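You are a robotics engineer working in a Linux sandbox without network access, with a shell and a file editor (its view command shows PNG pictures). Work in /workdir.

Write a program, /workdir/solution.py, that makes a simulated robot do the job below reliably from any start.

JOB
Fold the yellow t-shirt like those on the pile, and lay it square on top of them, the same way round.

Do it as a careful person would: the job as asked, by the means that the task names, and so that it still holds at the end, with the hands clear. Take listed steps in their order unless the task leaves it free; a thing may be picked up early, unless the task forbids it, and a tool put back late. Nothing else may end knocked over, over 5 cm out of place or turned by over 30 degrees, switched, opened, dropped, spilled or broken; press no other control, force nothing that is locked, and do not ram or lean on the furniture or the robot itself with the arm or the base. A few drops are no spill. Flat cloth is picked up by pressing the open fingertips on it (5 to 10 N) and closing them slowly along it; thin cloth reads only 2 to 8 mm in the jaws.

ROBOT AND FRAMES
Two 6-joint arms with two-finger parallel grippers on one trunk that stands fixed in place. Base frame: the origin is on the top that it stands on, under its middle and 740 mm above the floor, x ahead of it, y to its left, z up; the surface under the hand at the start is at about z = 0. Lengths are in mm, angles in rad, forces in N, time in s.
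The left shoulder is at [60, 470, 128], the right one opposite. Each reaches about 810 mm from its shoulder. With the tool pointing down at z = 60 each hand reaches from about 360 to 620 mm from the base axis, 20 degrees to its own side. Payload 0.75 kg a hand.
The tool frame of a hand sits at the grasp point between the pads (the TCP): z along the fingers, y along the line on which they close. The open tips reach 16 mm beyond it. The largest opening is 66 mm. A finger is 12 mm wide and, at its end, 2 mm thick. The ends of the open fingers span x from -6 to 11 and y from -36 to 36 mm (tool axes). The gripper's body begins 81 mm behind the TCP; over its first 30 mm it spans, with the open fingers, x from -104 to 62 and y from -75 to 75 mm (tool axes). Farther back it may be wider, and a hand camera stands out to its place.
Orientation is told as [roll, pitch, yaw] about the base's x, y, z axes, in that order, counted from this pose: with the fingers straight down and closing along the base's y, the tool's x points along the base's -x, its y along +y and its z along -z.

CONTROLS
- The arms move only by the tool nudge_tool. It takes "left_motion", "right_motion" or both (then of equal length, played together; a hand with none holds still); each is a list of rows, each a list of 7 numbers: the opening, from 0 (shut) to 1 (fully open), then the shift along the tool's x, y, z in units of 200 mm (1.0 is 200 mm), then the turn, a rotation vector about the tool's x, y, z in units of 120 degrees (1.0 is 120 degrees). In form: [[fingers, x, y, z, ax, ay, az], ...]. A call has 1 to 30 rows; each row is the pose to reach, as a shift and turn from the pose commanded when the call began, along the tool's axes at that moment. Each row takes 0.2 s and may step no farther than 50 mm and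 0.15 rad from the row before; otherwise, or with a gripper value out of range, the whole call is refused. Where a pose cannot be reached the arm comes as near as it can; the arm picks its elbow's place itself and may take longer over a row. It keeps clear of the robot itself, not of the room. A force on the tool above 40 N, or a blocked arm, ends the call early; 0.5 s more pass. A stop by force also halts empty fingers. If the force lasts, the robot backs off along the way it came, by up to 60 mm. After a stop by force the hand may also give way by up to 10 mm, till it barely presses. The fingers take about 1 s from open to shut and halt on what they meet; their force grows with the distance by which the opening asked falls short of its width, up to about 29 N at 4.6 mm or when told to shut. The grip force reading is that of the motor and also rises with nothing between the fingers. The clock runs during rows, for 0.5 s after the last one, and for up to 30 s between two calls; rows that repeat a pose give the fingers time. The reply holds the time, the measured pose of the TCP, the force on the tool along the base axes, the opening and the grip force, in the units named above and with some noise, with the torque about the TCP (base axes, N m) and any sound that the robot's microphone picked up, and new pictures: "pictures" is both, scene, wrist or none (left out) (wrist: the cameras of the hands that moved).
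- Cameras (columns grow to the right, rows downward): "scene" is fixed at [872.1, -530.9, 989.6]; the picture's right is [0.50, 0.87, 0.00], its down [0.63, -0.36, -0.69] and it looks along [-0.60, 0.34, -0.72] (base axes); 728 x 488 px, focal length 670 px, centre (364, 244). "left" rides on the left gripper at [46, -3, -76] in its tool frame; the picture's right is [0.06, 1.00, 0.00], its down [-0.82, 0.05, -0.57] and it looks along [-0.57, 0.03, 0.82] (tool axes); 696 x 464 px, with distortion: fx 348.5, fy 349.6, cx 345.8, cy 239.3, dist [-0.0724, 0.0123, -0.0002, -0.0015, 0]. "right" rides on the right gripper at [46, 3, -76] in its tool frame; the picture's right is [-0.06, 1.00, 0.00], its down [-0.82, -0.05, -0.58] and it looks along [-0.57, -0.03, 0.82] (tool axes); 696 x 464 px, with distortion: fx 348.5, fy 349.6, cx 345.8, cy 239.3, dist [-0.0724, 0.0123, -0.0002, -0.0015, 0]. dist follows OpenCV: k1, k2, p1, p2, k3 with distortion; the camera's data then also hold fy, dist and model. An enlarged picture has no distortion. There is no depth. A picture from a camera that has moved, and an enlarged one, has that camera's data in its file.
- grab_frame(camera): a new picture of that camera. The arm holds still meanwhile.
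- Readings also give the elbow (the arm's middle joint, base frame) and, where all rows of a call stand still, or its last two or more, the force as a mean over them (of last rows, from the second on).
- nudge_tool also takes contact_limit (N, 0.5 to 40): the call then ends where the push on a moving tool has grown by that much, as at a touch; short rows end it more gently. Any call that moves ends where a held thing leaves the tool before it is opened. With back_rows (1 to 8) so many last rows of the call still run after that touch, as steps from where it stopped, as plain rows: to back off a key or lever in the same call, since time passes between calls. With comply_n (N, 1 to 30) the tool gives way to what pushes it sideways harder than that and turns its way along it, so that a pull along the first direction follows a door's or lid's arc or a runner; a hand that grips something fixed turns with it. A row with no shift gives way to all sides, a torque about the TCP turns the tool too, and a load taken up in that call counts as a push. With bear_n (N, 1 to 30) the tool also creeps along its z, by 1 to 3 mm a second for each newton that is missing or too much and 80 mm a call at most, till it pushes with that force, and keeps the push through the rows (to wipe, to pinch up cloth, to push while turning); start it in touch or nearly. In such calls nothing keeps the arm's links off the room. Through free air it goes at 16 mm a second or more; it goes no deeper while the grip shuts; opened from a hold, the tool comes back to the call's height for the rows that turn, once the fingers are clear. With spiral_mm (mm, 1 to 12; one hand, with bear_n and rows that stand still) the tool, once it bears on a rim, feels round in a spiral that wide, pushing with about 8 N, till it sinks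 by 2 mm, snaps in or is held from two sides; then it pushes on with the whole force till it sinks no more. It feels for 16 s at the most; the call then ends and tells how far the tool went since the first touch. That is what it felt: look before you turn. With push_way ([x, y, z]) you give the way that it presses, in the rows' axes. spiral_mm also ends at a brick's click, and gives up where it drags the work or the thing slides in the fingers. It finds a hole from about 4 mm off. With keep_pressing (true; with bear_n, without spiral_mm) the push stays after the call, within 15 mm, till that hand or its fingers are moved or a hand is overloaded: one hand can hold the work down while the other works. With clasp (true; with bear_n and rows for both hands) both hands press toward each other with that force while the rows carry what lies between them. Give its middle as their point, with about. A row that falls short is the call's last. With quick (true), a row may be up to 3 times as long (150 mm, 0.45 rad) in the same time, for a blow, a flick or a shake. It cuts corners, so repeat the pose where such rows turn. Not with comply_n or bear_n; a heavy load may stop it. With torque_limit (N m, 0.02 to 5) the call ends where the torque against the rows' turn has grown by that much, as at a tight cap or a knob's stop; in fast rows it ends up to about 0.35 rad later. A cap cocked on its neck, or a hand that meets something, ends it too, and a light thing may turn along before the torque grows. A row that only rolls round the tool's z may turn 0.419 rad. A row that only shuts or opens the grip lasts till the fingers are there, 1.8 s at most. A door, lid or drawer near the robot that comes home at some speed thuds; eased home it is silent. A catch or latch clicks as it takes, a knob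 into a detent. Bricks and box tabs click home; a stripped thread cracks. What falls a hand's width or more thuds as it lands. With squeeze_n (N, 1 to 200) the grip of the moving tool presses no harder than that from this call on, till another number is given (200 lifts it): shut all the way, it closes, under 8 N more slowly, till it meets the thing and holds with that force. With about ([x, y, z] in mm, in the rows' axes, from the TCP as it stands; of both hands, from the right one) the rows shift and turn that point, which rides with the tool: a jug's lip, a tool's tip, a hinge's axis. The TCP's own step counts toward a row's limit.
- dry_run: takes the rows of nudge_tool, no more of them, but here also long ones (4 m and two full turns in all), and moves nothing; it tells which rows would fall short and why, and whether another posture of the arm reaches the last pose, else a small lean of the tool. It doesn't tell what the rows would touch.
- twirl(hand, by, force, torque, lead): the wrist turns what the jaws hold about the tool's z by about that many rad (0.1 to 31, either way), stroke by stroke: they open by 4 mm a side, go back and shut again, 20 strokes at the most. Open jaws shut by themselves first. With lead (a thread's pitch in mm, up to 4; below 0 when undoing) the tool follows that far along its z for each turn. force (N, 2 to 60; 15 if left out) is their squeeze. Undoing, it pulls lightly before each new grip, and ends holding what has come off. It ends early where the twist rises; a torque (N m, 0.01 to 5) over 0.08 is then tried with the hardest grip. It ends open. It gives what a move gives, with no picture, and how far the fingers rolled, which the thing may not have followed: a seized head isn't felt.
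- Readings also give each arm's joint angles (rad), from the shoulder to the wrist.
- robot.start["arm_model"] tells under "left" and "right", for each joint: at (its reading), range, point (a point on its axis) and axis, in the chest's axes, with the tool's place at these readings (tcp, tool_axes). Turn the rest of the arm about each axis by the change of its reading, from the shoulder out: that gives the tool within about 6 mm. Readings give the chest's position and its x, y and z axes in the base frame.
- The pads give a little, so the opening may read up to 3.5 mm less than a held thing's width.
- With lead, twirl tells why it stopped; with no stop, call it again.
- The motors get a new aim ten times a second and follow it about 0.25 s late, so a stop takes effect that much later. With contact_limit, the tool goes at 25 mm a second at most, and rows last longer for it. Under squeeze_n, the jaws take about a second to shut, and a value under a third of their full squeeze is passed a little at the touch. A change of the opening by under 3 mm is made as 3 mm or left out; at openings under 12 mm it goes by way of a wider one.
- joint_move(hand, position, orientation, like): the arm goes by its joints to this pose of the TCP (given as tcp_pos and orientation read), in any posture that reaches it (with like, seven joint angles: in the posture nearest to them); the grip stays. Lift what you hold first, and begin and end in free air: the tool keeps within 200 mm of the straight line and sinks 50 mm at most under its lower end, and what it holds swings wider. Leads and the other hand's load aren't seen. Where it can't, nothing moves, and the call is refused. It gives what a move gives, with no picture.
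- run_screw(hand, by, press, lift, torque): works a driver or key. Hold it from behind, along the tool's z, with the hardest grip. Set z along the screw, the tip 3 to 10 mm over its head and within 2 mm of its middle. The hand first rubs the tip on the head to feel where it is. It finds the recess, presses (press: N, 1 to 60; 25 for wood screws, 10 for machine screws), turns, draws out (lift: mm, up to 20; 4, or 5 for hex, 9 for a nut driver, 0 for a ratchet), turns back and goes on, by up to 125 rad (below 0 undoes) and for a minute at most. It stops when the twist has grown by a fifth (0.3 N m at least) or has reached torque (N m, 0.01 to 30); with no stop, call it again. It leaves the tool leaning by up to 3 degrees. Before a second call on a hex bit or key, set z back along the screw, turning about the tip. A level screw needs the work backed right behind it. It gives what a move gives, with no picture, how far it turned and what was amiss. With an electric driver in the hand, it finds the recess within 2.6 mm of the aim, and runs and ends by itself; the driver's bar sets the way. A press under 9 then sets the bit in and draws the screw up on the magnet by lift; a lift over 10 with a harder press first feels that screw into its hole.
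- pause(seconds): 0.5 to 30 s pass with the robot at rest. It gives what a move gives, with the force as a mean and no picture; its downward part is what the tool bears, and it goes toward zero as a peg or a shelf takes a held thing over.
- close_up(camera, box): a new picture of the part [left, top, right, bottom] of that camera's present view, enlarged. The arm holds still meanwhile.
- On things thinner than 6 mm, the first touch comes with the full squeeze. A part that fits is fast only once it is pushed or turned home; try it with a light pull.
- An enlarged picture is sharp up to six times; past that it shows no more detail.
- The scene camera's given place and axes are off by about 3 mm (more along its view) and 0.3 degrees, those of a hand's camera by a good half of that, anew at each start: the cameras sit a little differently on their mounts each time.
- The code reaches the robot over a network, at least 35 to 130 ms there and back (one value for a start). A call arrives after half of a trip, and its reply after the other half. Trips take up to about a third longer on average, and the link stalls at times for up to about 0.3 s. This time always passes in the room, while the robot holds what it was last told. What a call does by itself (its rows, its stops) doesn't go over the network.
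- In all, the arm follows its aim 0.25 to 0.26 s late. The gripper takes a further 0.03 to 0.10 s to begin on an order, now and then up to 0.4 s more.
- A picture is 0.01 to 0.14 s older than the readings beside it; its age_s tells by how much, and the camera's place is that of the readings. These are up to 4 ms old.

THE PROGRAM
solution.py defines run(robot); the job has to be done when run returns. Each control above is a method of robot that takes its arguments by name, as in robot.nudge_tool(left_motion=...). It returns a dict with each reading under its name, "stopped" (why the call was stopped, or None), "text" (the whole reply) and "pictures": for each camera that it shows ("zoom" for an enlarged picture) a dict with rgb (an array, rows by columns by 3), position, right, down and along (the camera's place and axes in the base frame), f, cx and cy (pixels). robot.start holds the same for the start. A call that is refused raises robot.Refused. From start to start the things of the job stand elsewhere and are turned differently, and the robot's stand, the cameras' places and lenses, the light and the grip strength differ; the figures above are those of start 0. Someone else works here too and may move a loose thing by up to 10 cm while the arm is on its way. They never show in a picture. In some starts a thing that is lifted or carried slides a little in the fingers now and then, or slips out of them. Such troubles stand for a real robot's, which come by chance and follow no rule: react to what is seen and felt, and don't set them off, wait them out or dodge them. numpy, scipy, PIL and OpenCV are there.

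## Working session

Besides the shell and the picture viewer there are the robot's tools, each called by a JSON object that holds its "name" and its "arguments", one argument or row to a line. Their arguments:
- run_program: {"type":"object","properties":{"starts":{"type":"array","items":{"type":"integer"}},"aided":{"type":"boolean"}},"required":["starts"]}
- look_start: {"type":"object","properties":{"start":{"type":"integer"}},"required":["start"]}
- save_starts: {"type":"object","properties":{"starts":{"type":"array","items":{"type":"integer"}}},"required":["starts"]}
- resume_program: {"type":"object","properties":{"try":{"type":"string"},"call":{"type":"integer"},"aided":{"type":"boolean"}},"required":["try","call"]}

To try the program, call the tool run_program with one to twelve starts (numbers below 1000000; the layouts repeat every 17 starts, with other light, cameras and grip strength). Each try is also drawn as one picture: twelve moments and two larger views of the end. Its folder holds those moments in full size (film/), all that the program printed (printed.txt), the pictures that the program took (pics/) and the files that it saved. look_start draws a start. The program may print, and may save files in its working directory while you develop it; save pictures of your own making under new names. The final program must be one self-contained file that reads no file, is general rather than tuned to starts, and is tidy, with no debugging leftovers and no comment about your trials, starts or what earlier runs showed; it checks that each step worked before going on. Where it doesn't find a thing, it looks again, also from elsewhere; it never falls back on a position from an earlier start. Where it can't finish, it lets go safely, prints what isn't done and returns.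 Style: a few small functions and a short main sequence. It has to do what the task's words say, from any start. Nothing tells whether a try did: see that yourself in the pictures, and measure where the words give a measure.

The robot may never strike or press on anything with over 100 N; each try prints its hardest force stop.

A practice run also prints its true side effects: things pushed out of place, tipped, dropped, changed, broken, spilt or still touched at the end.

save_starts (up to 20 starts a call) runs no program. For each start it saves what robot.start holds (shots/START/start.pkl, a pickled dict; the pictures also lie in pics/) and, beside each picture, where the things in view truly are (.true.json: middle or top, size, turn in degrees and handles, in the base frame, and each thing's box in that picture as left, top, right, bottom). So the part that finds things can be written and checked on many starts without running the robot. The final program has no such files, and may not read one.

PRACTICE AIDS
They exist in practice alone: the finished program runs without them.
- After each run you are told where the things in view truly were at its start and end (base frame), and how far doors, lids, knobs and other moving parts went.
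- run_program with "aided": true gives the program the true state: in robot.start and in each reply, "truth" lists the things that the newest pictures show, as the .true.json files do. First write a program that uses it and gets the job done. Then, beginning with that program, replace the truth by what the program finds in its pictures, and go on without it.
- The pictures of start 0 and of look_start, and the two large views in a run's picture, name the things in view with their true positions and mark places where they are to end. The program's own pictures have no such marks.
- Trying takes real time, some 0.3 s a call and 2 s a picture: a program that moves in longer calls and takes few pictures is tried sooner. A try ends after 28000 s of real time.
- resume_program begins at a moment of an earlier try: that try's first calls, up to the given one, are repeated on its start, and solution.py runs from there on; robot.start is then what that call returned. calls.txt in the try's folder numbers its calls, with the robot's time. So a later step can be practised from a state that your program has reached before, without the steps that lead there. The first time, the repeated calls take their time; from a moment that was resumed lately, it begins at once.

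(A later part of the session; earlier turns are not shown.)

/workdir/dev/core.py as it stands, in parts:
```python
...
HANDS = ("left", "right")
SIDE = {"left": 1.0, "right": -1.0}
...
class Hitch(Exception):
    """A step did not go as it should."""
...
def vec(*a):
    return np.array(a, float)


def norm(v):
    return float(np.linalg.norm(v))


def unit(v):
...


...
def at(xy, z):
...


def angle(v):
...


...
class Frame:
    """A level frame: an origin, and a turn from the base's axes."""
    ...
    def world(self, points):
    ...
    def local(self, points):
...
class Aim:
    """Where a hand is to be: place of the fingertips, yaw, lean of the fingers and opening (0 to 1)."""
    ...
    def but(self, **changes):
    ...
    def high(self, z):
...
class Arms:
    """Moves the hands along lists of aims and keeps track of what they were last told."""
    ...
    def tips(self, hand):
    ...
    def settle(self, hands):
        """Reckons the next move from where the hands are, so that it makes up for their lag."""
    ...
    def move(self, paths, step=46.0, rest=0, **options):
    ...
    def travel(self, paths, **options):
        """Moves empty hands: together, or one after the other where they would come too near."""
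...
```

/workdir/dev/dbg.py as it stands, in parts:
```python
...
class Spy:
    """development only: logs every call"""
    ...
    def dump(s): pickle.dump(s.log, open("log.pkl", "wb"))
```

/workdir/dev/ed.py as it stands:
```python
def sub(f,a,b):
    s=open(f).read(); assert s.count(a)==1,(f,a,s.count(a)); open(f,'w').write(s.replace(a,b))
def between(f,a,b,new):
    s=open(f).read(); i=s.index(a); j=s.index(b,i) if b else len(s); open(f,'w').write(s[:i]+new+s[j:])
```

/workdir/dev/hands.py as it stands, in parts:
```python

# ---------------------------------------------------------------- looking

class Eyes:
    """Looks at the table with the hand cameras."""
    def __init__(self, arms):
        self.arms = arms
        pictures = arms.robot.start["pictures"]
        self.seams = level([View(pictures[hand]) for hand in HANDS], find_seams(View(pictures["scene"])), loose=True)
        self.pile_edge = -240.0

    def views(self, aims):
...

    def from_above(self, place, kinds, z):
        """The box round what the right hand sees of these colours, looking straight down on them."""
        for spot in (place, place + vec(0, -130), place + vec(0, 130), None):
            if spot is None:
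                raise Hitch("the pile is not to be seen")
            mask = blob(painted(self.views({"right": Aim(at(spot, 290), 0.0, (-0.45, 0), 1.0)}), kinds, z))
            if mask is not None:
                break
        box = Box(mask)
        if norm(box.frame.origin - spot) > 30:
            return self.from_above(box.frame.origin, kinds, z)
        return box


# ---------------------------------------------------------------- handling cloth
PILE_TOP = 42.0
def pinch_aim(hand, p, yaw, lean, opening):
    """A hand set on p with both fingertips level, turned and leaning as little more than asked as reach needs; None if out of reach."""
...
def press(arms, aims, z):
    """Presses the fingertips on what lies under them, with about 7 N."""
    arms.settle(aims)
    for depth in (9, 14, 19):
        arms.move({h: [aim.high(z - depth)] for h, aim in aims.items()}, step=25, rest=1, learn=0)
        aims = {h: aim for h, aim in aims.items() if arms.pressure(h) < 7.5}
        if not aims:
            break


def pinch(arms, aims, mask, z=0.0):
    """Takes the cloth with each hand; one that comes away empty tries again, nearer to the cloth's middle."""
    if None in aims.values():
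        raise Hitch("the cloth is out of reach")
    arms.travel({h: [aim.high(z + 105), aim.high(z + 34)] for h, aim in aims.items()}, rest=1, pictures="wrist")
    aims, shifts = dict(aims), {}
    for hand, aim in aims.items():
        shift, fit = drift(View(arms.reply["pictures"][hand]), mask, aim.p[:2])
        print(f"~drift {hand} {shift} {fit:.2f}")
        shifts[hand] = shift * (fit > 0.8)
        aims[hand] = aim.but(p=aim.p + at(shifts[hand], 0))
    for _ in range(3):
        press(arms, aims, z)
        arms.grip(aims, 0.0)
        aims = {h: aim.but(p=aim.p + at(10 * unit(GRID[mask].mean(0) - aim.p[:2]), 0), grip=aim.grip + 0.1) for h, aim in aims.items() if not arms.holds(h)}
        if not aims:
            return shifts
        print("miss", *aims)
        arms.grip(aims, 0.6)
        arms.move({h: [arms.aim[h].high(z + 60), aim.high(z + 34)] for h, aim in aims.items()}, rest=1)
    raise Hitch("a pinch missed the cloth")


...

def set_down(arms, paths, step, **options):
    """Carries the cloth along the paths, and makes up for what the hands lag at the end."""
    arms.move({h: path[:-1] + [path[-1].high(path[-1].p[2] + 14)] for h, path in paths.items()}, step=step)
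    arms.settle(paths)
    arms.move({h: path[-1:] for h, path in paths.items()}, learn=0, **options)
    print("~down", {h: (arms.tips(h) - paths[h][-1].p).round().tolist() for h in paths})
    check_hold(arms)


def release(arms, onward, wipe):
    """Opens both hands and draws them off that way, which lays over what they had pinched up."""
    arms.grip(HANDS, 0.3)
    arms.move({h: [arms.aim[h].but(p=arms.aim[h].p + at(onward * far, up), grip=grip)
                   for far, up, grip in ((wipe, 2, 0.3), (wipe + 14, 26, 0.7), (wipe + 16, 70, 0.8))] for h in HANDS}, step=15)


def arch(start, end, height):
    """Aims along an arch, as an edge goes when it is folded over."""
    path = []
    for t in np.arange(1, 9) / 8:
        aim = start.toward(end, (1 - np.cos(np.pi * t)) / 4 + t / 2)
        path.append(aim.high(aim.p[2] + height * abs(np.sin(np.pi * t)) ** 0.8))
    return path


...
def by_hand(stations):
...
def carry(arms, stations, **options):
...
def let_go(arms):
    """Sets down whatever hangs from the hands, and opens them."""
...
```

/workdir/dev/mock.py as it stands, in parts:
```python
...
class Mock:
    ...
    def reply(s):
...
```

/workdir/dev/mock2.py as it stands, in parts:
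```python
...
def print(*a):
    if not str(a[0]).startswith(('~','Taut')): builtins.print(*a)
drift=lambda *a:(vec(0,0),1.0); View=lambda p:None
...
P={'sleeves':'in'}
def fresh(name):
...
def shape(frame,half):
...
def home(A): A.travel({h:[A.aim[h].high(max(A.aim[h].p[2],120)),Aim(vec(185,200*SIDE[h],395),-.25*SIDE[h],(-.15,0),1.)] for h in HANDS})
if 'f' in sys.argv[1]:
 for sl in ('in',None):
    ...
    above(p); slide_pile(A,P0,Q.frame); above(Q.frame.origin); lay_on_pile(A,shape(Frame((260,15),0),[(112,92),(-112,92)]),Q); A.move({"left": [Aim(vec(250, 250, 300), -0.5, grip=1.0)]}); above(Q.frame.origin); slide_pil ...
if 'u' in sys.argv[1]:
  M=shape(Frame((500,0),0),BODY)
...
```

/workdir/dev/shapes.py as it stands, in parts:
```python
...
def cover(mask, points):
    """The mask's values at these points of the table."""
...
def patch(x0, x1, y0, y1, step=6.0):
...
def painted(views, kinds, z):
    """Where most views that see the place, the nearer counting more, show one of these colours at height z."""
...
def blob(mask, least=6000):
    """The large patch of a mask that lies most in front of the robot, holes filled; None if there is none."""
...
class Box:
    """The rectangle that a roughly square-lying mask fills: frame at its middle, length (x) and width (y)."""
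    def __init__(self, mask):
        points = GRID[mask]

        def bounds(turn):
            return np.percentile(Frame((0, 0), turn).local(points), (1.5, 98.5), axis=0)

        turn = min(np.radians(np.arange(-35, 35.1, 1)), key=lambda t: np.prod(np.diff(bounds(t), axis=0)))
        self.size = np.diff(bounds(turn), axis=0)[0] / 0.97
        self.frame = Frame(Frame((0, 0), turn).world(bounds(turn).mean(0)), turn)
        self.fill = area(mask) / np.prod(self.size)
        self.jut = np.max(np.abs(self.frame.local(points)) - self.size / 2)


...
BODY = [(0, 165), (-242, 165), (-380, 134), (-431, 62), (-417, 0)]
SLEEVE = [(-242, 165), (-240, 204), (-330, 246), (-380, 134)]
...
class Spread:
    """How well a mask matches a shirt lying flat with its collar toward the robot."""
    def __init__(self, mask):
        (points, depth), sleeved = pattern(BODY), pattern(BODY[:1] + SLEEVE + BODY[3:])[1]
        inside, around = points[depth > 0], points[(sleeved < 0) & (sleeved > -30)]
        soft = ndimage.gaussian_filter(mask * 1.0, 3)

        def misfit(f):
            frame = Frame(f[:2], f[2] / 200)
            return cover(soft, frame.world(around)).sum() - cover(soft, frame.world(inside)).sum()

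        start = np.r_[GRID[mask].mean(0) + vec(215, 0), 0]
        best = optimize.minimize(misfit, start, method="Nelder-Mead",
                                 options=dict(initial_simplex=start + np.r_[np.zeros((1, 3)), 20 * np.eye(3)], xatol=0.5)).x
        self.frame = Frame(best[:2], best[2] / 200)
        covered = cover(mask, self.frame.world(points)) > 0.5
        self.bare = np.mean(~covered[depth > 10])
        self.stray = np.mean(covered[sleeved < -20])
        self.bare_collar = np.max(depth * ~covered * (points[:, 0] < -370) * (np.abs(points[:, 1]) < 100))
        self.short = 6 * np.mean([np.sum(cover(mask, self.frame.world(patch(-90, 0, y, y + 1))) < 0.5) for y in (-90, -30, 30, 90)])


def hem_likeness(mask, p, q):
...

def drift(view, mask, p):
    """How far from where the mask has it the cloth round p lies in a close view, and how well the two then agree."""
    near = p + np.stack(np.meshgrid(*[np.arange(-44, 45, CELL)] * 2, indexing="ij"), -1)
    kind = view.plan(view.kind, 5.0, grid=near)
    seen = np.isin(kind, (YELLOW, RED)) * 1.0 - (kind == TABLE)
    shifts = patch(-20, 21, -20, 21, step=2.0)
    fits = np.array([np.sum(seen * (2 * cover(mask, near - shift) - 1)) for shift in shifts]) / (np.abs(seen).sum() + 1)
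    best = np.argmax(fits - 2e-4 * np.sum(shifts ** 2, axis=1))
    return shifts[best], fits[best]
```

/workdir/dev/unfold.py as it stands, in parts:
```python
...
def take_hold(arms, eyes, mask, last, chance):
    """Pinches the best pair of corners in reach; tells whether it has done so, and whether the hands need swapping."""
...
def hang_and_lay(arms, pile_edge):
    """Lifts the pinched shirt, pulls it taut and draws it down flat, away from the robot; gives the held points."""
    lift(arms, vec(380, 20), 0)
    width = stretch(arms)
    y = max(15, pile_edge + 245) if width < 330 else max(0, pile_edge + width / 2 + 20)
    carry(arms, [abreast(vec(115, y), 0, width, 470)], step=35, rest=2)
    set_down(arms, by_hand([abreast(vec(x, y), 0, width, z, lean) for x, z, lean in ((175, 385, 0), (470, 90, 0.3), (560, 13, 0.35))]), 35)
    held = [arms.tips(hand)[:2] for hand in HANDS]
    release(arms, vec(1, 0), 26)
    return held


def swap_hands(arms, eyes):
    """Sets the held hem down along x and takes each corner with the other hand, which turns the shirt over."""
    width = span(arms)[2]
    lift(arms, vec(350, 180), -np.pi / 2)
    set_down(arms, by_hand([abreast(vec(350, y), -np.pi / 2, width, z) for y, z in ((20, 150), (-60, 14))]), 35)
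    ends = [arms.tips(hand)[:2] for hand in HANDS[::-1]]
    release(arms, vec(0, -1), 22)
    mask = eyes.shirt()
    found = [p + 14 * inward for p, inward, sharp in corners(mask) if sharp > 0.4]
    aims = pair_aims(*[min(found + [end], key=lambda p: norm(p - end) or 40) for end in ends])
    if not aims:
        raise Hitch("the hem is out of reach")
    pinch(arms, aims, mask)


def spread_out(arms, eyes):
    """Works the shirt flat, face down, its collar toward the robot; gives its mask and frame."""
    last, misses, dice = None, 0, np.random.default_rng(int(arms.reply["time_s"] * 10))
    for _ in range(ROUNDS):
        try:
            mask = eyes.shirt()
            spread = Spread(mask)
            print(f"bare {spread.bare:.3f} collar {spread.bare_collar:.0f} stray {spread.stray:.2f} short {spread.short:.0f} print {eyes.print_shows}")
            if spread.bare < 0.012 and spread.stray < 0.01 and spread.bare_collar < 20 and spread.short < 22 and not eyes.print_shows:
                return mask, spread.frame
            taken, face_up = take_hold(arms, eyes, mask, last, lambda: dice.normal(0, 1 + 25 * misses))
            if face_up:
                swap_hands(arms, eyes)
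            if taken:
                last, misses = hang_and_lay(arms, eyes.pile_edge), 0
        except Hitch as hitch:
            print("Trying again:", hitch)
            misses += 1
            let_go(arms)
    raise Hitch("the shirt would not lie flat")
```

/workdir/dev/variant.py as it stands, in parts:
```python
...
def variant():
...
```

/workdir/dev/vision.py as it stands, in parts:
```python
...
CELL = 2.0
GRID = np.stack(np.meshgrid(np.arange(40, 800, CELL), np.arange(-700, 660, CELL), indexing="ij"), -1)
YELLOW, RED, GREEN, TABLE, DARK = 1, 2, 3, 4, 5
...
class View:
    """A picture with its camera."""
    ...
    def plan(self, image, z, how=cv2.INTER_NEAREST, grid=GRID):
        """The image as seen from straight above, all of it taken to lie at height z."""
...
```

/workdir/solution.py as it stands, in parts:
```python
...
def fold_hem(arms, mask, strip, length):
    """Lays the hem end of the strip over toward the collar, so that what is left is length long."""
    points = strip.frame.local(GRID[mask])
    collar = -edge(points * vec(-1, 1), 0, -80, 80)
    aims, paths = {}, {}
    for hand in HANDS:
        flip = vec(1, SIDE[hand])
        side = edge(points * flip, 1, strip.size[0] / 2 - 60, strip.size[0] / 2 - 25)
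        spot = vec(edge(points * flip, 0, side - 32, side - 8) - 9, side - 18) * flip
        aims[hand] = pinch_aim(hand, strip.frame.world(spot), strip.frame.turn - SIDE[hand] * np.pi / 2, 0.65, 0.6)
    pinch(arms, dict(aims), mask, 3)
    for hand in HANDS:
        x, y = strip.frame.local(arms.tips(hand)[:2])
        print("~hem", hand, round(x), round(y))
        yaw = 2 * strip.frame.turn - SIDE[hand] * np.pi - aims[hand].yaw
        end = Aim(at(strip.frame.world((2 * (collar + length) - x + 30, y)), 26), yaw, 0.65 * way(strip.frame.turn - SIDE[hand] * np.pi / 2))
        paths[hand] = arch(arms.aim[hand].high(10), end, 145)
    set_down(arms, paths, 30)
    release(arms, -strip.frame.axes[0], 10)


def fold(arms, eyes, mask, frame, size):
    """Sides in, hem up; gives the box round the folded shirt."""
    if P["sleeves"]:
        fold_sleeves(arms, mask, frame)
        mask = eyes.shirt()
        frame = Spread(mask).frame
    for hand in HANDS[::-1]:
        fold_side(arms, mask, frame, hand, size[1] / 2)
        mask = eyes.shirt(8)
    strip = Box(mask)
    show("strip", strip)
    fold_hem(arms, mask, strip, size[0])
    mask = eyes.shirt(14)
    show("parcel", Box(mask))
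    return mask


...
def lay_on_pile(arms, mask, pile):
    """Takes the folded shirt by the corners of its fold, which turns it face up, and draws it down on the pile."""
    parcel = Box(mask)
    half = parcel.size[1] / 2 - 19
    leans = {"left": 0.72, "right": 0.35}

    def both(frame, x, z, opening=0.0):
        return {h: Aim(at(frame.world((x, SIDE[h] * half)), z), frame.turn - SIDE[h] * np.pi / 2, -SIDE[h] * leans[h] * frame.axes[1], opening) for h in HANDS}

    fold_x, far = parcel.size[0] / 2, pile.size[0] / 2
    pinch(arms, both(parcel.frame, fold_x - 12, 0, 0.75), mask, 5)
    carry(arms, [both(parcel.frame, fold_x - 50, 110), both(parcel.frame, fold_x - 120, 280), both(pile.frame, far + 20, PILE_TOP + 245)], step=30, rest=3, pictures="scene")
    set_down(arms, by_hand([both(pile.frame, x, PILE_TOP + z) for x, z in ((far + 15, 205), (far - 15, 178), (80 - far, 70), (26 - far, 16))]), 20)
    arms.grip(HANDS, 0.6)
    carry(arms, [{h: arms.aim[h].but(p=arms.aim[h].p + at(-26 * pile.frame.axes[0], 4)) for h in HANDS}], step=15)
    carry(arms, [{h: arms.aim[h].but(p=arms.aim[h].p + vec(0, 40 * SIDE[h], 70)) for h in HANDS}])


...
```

View /tmp/m.png

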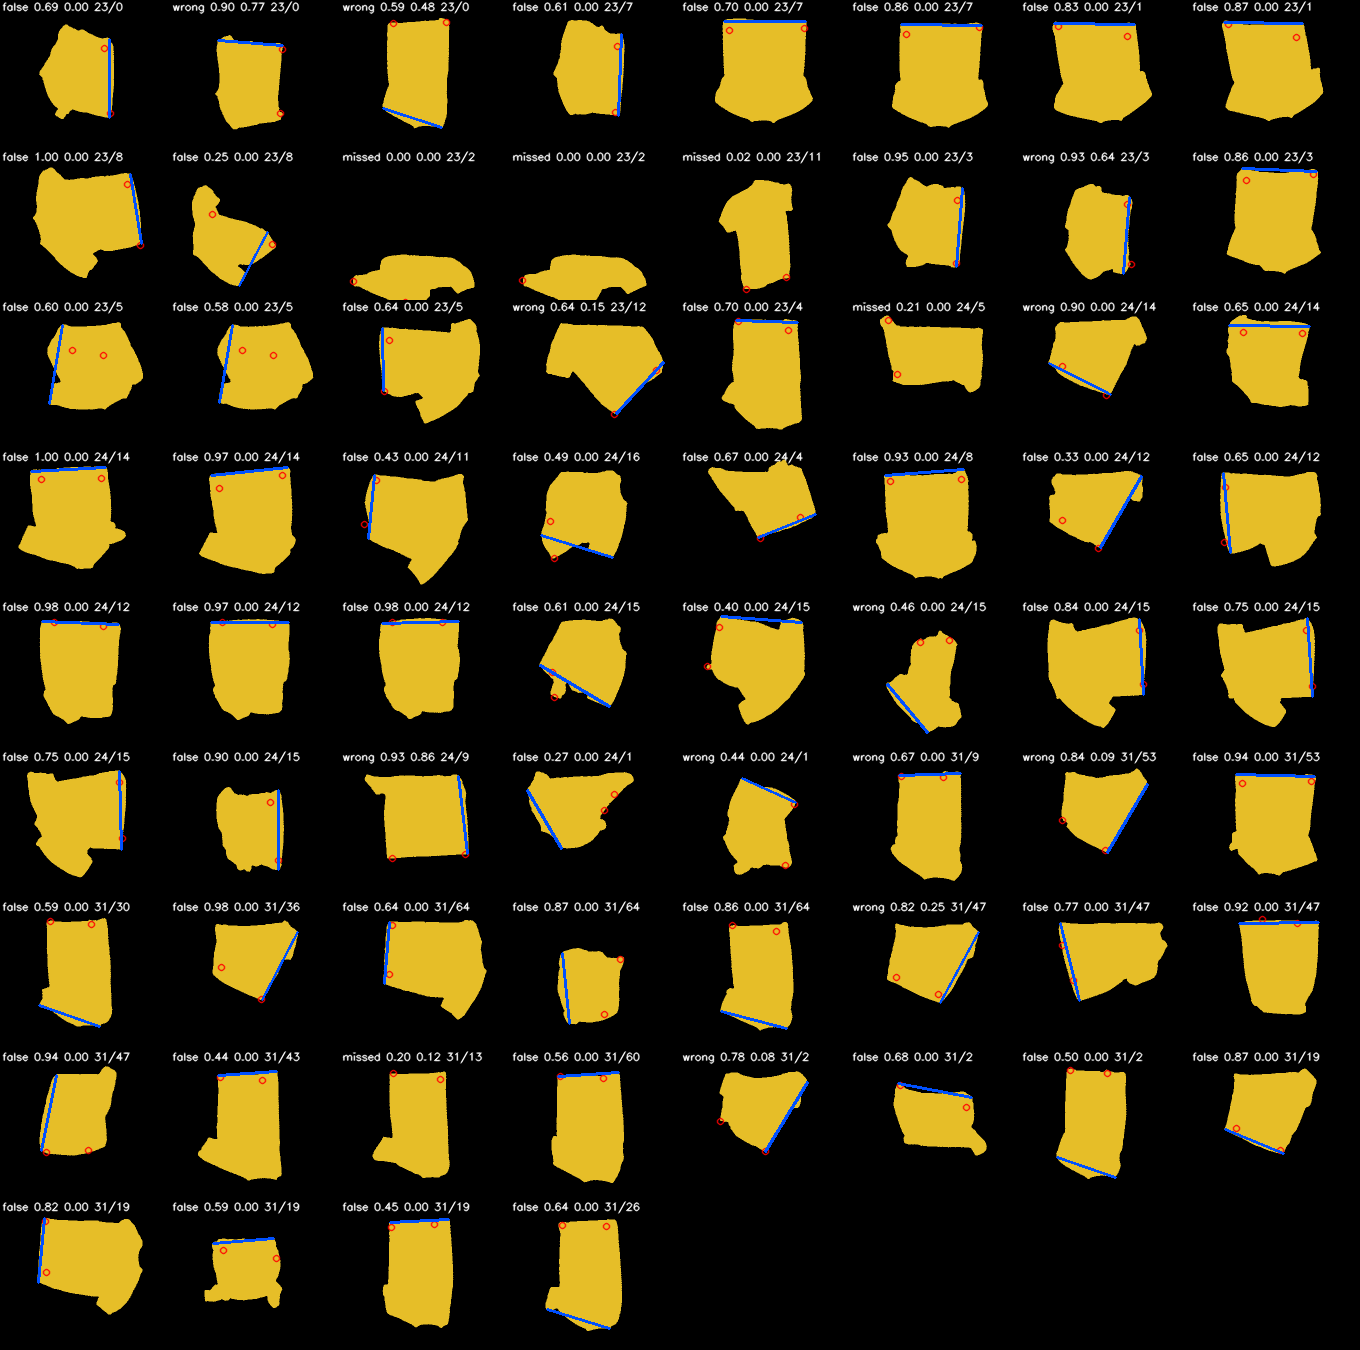

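```bash
cd /workdir/dev; cp fold.py old/fold_031.py; cat > /tmp/e.py <<'EOF'
from ed import *
between('shapes.py', 'def drift', None, '''def drift(view, mask, p, z, kinds=(YELLOW, RED)):
    """How far from where the mask has it the cloth round p lies in a close view, and how well the two then agree."""
    near = p + np.stack(np.meshgrid(*[np.arange(-44, 45, CELL)] * 2, indexing="ij"), -1)
    kind = view.plan(view.kind, z, grid=near)
    seen = np.isin(kind, kinds) * 1.0 - (kind == TABLE)
    shifts = patch(-24, 25, -24, 25, step=2.0)
    fits = np.array([np.sum(seen * (2 * cover(mask, near - shift) - 1)) for shift in shifts]) / (np.abs(seen).sum() + 1)
    best = np.argmax(fits - 2e-4 * np.sum(shifts ** 2, axis=1))
    return shifts[best] * (fits[best] > 0.78), fits[best]


def edge(points, axis, low, high, sense=1):
    """The farthest that the points reach along an axis, of those between low and high on the other."""
    band = points[(points[:, 1 - axis] > low) & (points[:, 1 - axis] < high), axis]
    if len(band) < 20:
        raise Hitch("an edge of the shirt is not where it should be")
    return sense * np.percentile(sense * band, 99)


def section(points, low, high):
    """Middle and width of the points between low and high along x."""
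    left, right = (edge(points, 1, low, high, sense) for sense in (1, -1))
    return vec((low + high) / 2, (left + right) / 2), left - right


def neck(points):
    """How far to the side the neck's notch lies in the end of these points toward +x; infinite if there is none."""
    across = np.arange(-80, 81, 4)
    reach = ndimage.gaussian_filter1d([points[np.abs(points[:, 1] - y) < 3, 0].max(initial=0) for y in across], 1)
    notch = np.minimum(np.maximum.accumulate(reach), np.maximum.accumulate(reach[::-1])[::-1]) - reach
    return notch @ across / notch.sum() if notch.max() > 2 else np.inf
''')
sub('shapes.py', '''        points = GRID[mask]

        def bounds''', '''        self.mask, points = mask, GRID[mask]

        def bounds''')
sub('shapes.py', '''        self.jut = np.max(np.abs(self.frame.local(points)) - self.size / 2)
''', '''        self.points = self.frame.local(points)
        self.jut = np.max(np.abs(self.points) - self.size / 2)
''')
between('hands.py', '    def from_above', '\n\n# ------', '''    def from_above(self, place, kinds, z):
        """The box round what the right hand sees of these colours, looking straight down on them."""
        others = [place + vec(0, -130), place + vec(0, 130), place + vec(130, 0)]
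        for _ in range(6):
            mask = blob(painted(self.views({"right": Aim(at(place, 290), 0.0, (-0.45, 0), 1.0)}), kinds, z))
            if mask is not None:
                box = Box(mask)
                if norm(box.frame.origin - place) < 30:
                    return box
                place = np.clip(box.frame.origin, (240, -600), (500, -80))
            elif others:
                place = others.pop(0)
        raise Hitch("the pile is not to be seen")
''')
between('hands.py', '''    aims, shifts = dict(aims), {}''', '''    for _ in range(3):
        press''', '''    aims, shifts = dict(aims), {}
    for hand, aim in aims.items():
        shifts[hand], fit = drift(View(arms.reply["pictures"][hand]), mask, aim.p[:2], z + 5)
        print(f"~drift {hand} {shifts[hand]} {fit:.2f}")
        if fit < 0.5:
            raise Hitch("the shirt is no longer where it was seen")
        aims[hand] = aim.but(p=aim.p + at(shifts[hand], 0))
''')
between('hands.py', 'def release', 'def arch', '''def release(arms, wipes):
    """Opens the hands and draws each off along its wipe, which lays over what it had pinched up."""
    arms.grip(wipes, 0.3)
    arms.move({h: [arms.aim[h].but(p=arms.aim[h].p + at(wipe + more * unit(wipe), up), grip=grip)
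                   for more, up, grip in ((0, 2, 0.3), (14, 26, 0.7), (16, 70, 0.8))] for h, wipe in wipes.items()}, step=15)


''')
sub('hands.py', 'def set_down(arms, paths, step, **options):', 'def set_down(arms, paths, step):')
sub('hands.py', 'learn=0, **options)', 'learn=0)')
sub('unfold.py', 'release(arms, vec(1, 0), 26)', 'release(arms, dict.fromkeys(HANDS, vec(26, 0)))')
sub('unfold.py', 'release(arms, vec(0, -1), 22)', 'release(arms, dict.fromkeys(HANDS, vec(0, -22)))')
between('unfold.py', 'def spread_out', None, '''def spread_out(arms, eyes):
    """Works the shirt flat, face down, its collar toward the robot; gives its mask and frame."""
    last, misses, near_misses, dice = None, 0, 0, np.random.default_rng(int(arms.reply["time_s"] * 10))
    for _ in range(ROUNDS):
        try:
            mask = eyes.shirt()
            spread = Spread(mask)
            print(f"bare {spread.bare:.3f} collar {spread.bare_collar:.0f} stray {spread.stray:.2f} short {spread.short:.0f} print {eyes.print_shows}")
            if spread.flaw < 1 + 0.3 * near_misses and not eyes.print_shows:
                return mask, spread.frame
            if spread.flaw < 3 and not eyes.print_shows:
                near_misses += 1
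                last = None if near_misses % 2 else last
            taken, face_up = take_hold(arms, eyes, mask, last, lambda: dice.normal(0, 1 + 25 * misses))
            if face_up:
                swap_hands(arms, eyes)
            if taken:
                last, misses = hang_and_lay(arms, eyes.pile_edge), 0
        except Hitch as hitch:
            print("Trying again:", hitch)
            misses += 1
            let_go(arms)
    raise Hitch("the shirt would not lie flat")
''')
sub('shapes.py', '''for y in (-90, -30, 30, 90)])
''', '''for y in (-90, -30, 30, 90)])
        self.flaw = max(self.bare / 0.012, self.stray / 0.01, self.bare_collar / 20, self.short / 22)
''')
EOF
PYTHONPATH=. python3 /tmp/e.py
cat > fold.py <<'EOF'


# ---------------------------------------------------------------- folding

def fold_side(arms, mask, frame, own, width, second):
    """Turns the side that lies toward the hand own in over the back, for a strip that wide which tapers to the hem."""
    other, flip = HANDS[own == "left"], vec(1, SIDE[own])
    points = frame.local(GRID[mask]) * flip
    side = edge(points, 1, -60, -25)
    aims = {own: pinch_aim(own, frame.world(vec(edge(points, 0, side - 40, side - 10) - 20, side - 5) * flip), frame.turn, 0, 0.45)}
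    for y in np.arange(min(edge(points, 1, -400, -280) - 14, 170), 130, -5):
        spot = vec(edge(points, 0, y - 4, y + 4, -1) + 9, y)
        aims[other] = pinch_aim(other, frame.world(spot * flip), frame.turn + SIDE[own] * 0.9, 0, 0.5)
        if aims[other]:
            break
    shifts = pinch(arms, aims, mask)
    paths = {}
    for hand, band, wide, allowance in ((own, (-75, -35), width - 26, P["allow"][0]), (other, (-350, -280), width, P["allow"][1])):
        x, y = frame.local(arms.tips(hand)[:2] - shifts[hand]) * flip
        line = (edge(points, 1, *band, -1) if second else -wide / 2) + wide + allowance
        line = min(line, y - 36)
        print("~side", hand, round(x), round(y), round(line))
        end = Aim(at(frame.world(vec(x, 2 * line - y) * flip) + shifts[hand], 20), 2 * frame.turn - aims[hand].yaw)
        paths[hand] = arch(arms.aim[hand].high(8), end, P["arch"] * (y - line))
    set_down(arms, paths, 25)
    release(arms, {hand: -SIDE[own] * wipe * frame.axes[1] for hand, wipe in ((own, 12), (other, P["wipe"]))})


def upper_half(strip):
    """The frame of the strip's collar half: from the collar's end along its middle line."""
    collar = edge(strip.points, 0, -80, 80, -1)
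    near, far = (strip.frame.world(section(strip.points, collar + x, collar + x + 40)[0]) for x in (65, 180))
    return Frame(near - 85 * unit(far - near), angle(far - near))


def fold_hem(arms, strip, length):
    """Lays the hem end of the strip over toward the collar, so that what is left is length long."""
    aims, paths, frame = {}, {}, upper_half(strip)
    points = frame.local(GRID[strip.mask])
    middle, width = section(points, strip.size[0] - 60, strip.size[0] - 25)
    for hand in HANDS:
        y = middle[1] + SIDE[hand] * (width / 2 - 18)
        aims[hand] = pinch_aim(hand, frame.world((edge(points, 0, y - 12, y + 12) - 9, y)), frame.turn - SIDE[hand] * np.pi / 2, 0.65, 0.6)
    shifts = pinch(arms, aims, strip.mask, 3)
    for hand in HANDS:
        x, y = frame.local(arms.tips(hand)[:2] - shifts[hand])
        print("~hem", hand, round(x), round(y))
        end = frame.world((2 * length - x + 18, y - middle[1])) + shifts[hand]
        yaw = 2 * frame.turn - SIDE[hand] * np.pi - aims[hand].yaw
        paths[hand] = arch(arms.aim[hand].high(10), Aim(at(end, 28), yaw, -0.65 * SIDE[hand] * frame.axes[1]), 145)
    set_down(arms, paths, 30)
    release(arms, dict.fromkeys(HANDS, -10 * frame.axes[0]))


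def show(name, box, sense=-1):
    print(name, box.frame.origin.round(), box.size.round(), round(box.frame.turn, 2), round(box.fill, 2), round(box.jut), f"n{neck(box.points * vec(sense, 1)):.0f}")


def fold(arms, eyes, mask, frame, size):
    """Sides in, hem up; gives the box round the folded shirt."""
    for hand in HANDS[::-1]:
        fold_side(arms, mask, frame, hand, size[1], hand == "left")
        mask = eyes.shirt(8)
    strip = Box(mask)
    show("strip", strip)
    fold_hem(arms, strip, size[0] - 10)
    parcel = Box(eyes.shirt(14))
    show("parcel", parcel)
    return parcel


# ---------------------------------------------------------------- stacking

class Pile:
    """The folded shirts. Only the right hand reaches their place, so they are pushed nearer for a while."""

    def __init__(self, arms, eyes):
        self.arms, self.eyes, self.home, self.topped = arms, eyes, None, False
        self.find(vec(340, eyes.pile_edge - 95))
        self.size = self.box.size + vec(13, 9)

    def find(self, place):
        kinds, z = ((GREEN, YELLOW, RED), PILE_TOP + 4) if self.topped else ((GREEN,), PILE_TOP - 14)
        self.box = self.eyes.from_above(place, kinds, z)
        self.frame = self.box.frame
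        show("~pile", self.box, 1)

    def push(self, goal):
        """One push sideways, with the right hand's open fingertips against the lowest shirt."""
        arms, sense = self.arms, np.sign(goal.origin[1] - self.frame.origin[1])

        def beside(frame, gap, z):
            p = frame.world((0, -sense * (self.size[1] / 2 + 3 + gap)))
            return Aim(at(p, z), frame.turn + np.pi / 2, 0.4 * sense * frame.axes[1], 1.0)

        arms.move({"right": [beside(self.frame, 30, 150), beside(self.frame, 30, 30)]})
        arms.settle(["right"])
        arms.move({"right": [beside(self.frame, 25, 10)]})
        arms.move({"right": [beside(self.frame, 0, 8), beside(goal, 0, 8)]}, step=15)
        arms.move({"right": [beside(goal, 30, 14)]})

    def slide(self, goal):
        for _ in range(4):
            if abs(goal.origin[1] - self.frame.origin[1]) < 22:
                return
            try:
                self.push(goal)
            except Hitch as hitch:
                print("While pushing the pile:", hitch)
            self.find(goal.origin)
        raise Hitch("the pile does not slide to where it is pushed")

    def bring(self, y):
        self.find(self.frame.origin)
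        self.home = self.home or self.frame
        self.slide(Frame((self.home.origin[0], y), self.home.turn))

    def put_back(self):
        if self.home:
            self.slide(self.home)
            self.home = None


def at_corners(frame, x, half, z, opening=0.0):
    """Both hands over a folded shirt, half mm to either side of the frame's x axis."""
    return {h: Aim(at(frame.world((x, SIDE[h] * half)), z), frame.turn - SIDE[h] * np.pi / 2, -SIDE[h] * lean * frame.axes[1], opening)
            for h, lean in zip(HANDS, (0.72, 0.35))}


def lay_on_pile(arms, parcel, pile):
    """Takes the folded shirt by the corners of its fold, which turns it face up, and draws it down on the pile."""
    fold_x, end = parcel.size[0] / 2, parcel.size[0] / 2 + 4
    middle, width = section(parcel.points, fold_x - 50, fold_x - 15)
    half = width / 2 - 19
    hover = at_corners(pile.frame, 30 - end, half, PILE_TOP + 40, 0.75)
    arms.travel({h: [aim.high(170), aim] for h, aim in hover.items()}, rest=1, pictures="wrist")
    found = {h: drift(View(arms.reply["pictures"][h]), pile.box.mask, pile.frame.world((-end + 15, SIDE[h] * (half + 10))), PILE_TOP - 14, (GREEN,)) for h in HANDS}
    print("~hover", found)
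    carry(arms, [{h: aim.high(150) for h, aim in hover.items()}])

    def over(x, z):
        return {h: aim.but(p=aim.p + at(found[h][0], 0)) for h, aim in at_corners(pile.frame, x, half, PILE_TOP + z).items()}

    frame = Frame(parcel.frame.world((fold_x, middle[1])), parcel.frame.turn)
    pinch(arms, at_corners(frame, -12, half, 0, 0.75), parcel.mask, 5)
    carry(arms, [at_corners(frame, -50, half, 110), at_corners(frame, -120, half, 280), over(end - 4, 2 * end + 20)], step=30, rest=3)
    set_down(arms, by_hand([over(end - 10, 2 * end - 30), over(end - 40, 2 * end - 57), over(92 - end, 70), over(30 - end, 16)]), 20)
    arms.grip(HANDS, 0.6)
    carry(arms, [{h: arms.aim[h].but(p=arms.aim[h].p + at(-26 * pile.frame.axes[0], 4)) for h in HANDS}], step=15)
    carry(arms, [{h: arms.aim[h].but(p=arms.aim[h].p + vec(0, 40 * SIDE[h], 70)) for h in HANDS}])
    arms.move({"left": [Aim(vec(250, 250, 300), -0.5, grip=1.0)]})


def stack(arms, eyes, parcel, pile):
    """Brings the pile within reach of both hands and lays the shirt on it."""
    pile.bring(min(-200, parcel.frame.origin[1] - parcel.size[1] / 2 - pile.size[1] / 2 - 35))
    lay_on_pile(arms, parcel, pile)
    top = eyes.from_above(pile.frame.origin, (YELLOW, RED), PILE_TOP + 8)
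    show("top", top, 1)
    print("off", pile.frame.local(top.frame.origin).round(), round(top.frame.turn - pile.frame.turn, 2))
    pile.topped = True


def take_off(arms, eyes, pile):
    """Lifts the shirt off the pile, if it lies there, and draws it down on the table."""
    for _ in range(3):
        mask = eyes.shirt(PILE_TOP + 8)
        on_pile = GRID[mask & np.all(np.abs(pile.frame.local(GRID)) < pile.size / 2 - 15, axis=-1)]
        if len(on_pile) < 100:
            pile.topped = False
            return pile.find(pile.frame.origin)
        aim = pinch_aim("right", min(on_pile, key=lambda p: norm(p - pile.frame.world((65, 55)))), 0.0, 0, 0.6)
        pinch(arms, {"right": aim}, mask, PILE_TOP + 5)
        arms.move({"left": [Aim(vec(230, 380, 380), -0.25, grip=1.0)]})
        arms.move({"right": [Aim(p, 0.6) for p in (at(pile.frame.origin, 490), vec(220, 40, 470), vec(420, 40, 30))]}, step=30)
        release(arms, {"right": vec(20, 0)})
    raise Hitch("the shirt does not come off the pile")
EOF
cat > f5.py <<'EOF'
ROUNDS = 9
VAR = [dict(arch=a, wipe=w, allow=al) for a, al in ((1.05, (22, 16)), (0.6, (16, 12))) for w in (12, 0)]
def run(robot):
    global P
    S = Spy(robot); arms = Arms(S); eyes = Eyes(arms); print(eyes.seams); pile = None
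    while arms.reply["time_s"] < 420:
        try:
            if pile:
                take_off(arms, eyes, pile); pile.put_back()
            mask, frame = spread_out(arms, eyes)
            k = variant() % len(VAR); P = VAR[k]; print("V", k, "@", S.n)
            pile = pile or Pile(arms, eyes)
            stack(arms, eyes, fold(arms, eyes, mask, frame, pile.size), pile)
        except Hitch as h:
            print("END", h); let_go(arms)
    try:
        if pile: pile.put_back()
    except Hitch as h: print("END", h)
    S.dump()
EOF
python3 - <<'EOF'
from ed import *
between('mock2.py', "if 'f' in sys.argv", "if 'u' in", '''P=dict(arch=1.05,wipe=12,allow=(22,16))
if 'f' in sys.argv[1]:
  for o in ((575,15),(590,6),(560,60)):
    A=fresh(f'fold {o}'); F=Frame(o,0); m=shape(F,BODY[:1]+SLEEVE+BODY[3:])
    for h in HANDS: fold_side(A,m,F,h,187,False); home(A)
    m=shape(F,[(0,80),(-410,92),(-431,60)]); fold_hem(A,Box(m),215); home(A)
if 'p' in sys.argv[1]:
  for p in ((321,-485),(371,-485),(371,-335),(321,-285)):
    A=fresh(f'pile {p}'); B=lambda o:Box(shape(Frame(o,0),[(106,89),(-106,89)]))
    class E:
        pile_edge=p[1]+95; first=True; n=0
        def from_above(s,q,*a):
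            q=p if s.first else q; s.first=False; A.move({'right':[A.aim['right'].high(max(120,A.aim['right'].p[2])),Aim(at(q,290),0.,(-.45,0),1.)]}); return B(q)
        def shirt(s,z): home(A); s.n+=1; return B((p[0],-200) if s.n==1 else (300,200)).mask
    show=lambda *a:0; e=E(); Q=Pile(A,e); stack(A,e,B((270,15)),Q); take_off(A,e,Q); Q.put_back()
''')
sub('mock2.py', "('~','Taut')", "('~','Taut','off')")
EOF
python3 mock2.py fp 2>&1 | cut -c1-150
```

```text
-- fold (575, 15)
-- fold (590, 6)
-- fold (560, 60)
-- pile (321, -485)
-- pile (371, -485)
-- pile (371, -335)
-- pile (321, -285)
```

```bash
cd /workdir/dev; rm -rf lock; mkdir lock; ./b.sh core.py vision.py shapes.py hands.py unfold.py fold.py dbg.py variant.py f5.py
```

```text
built
```

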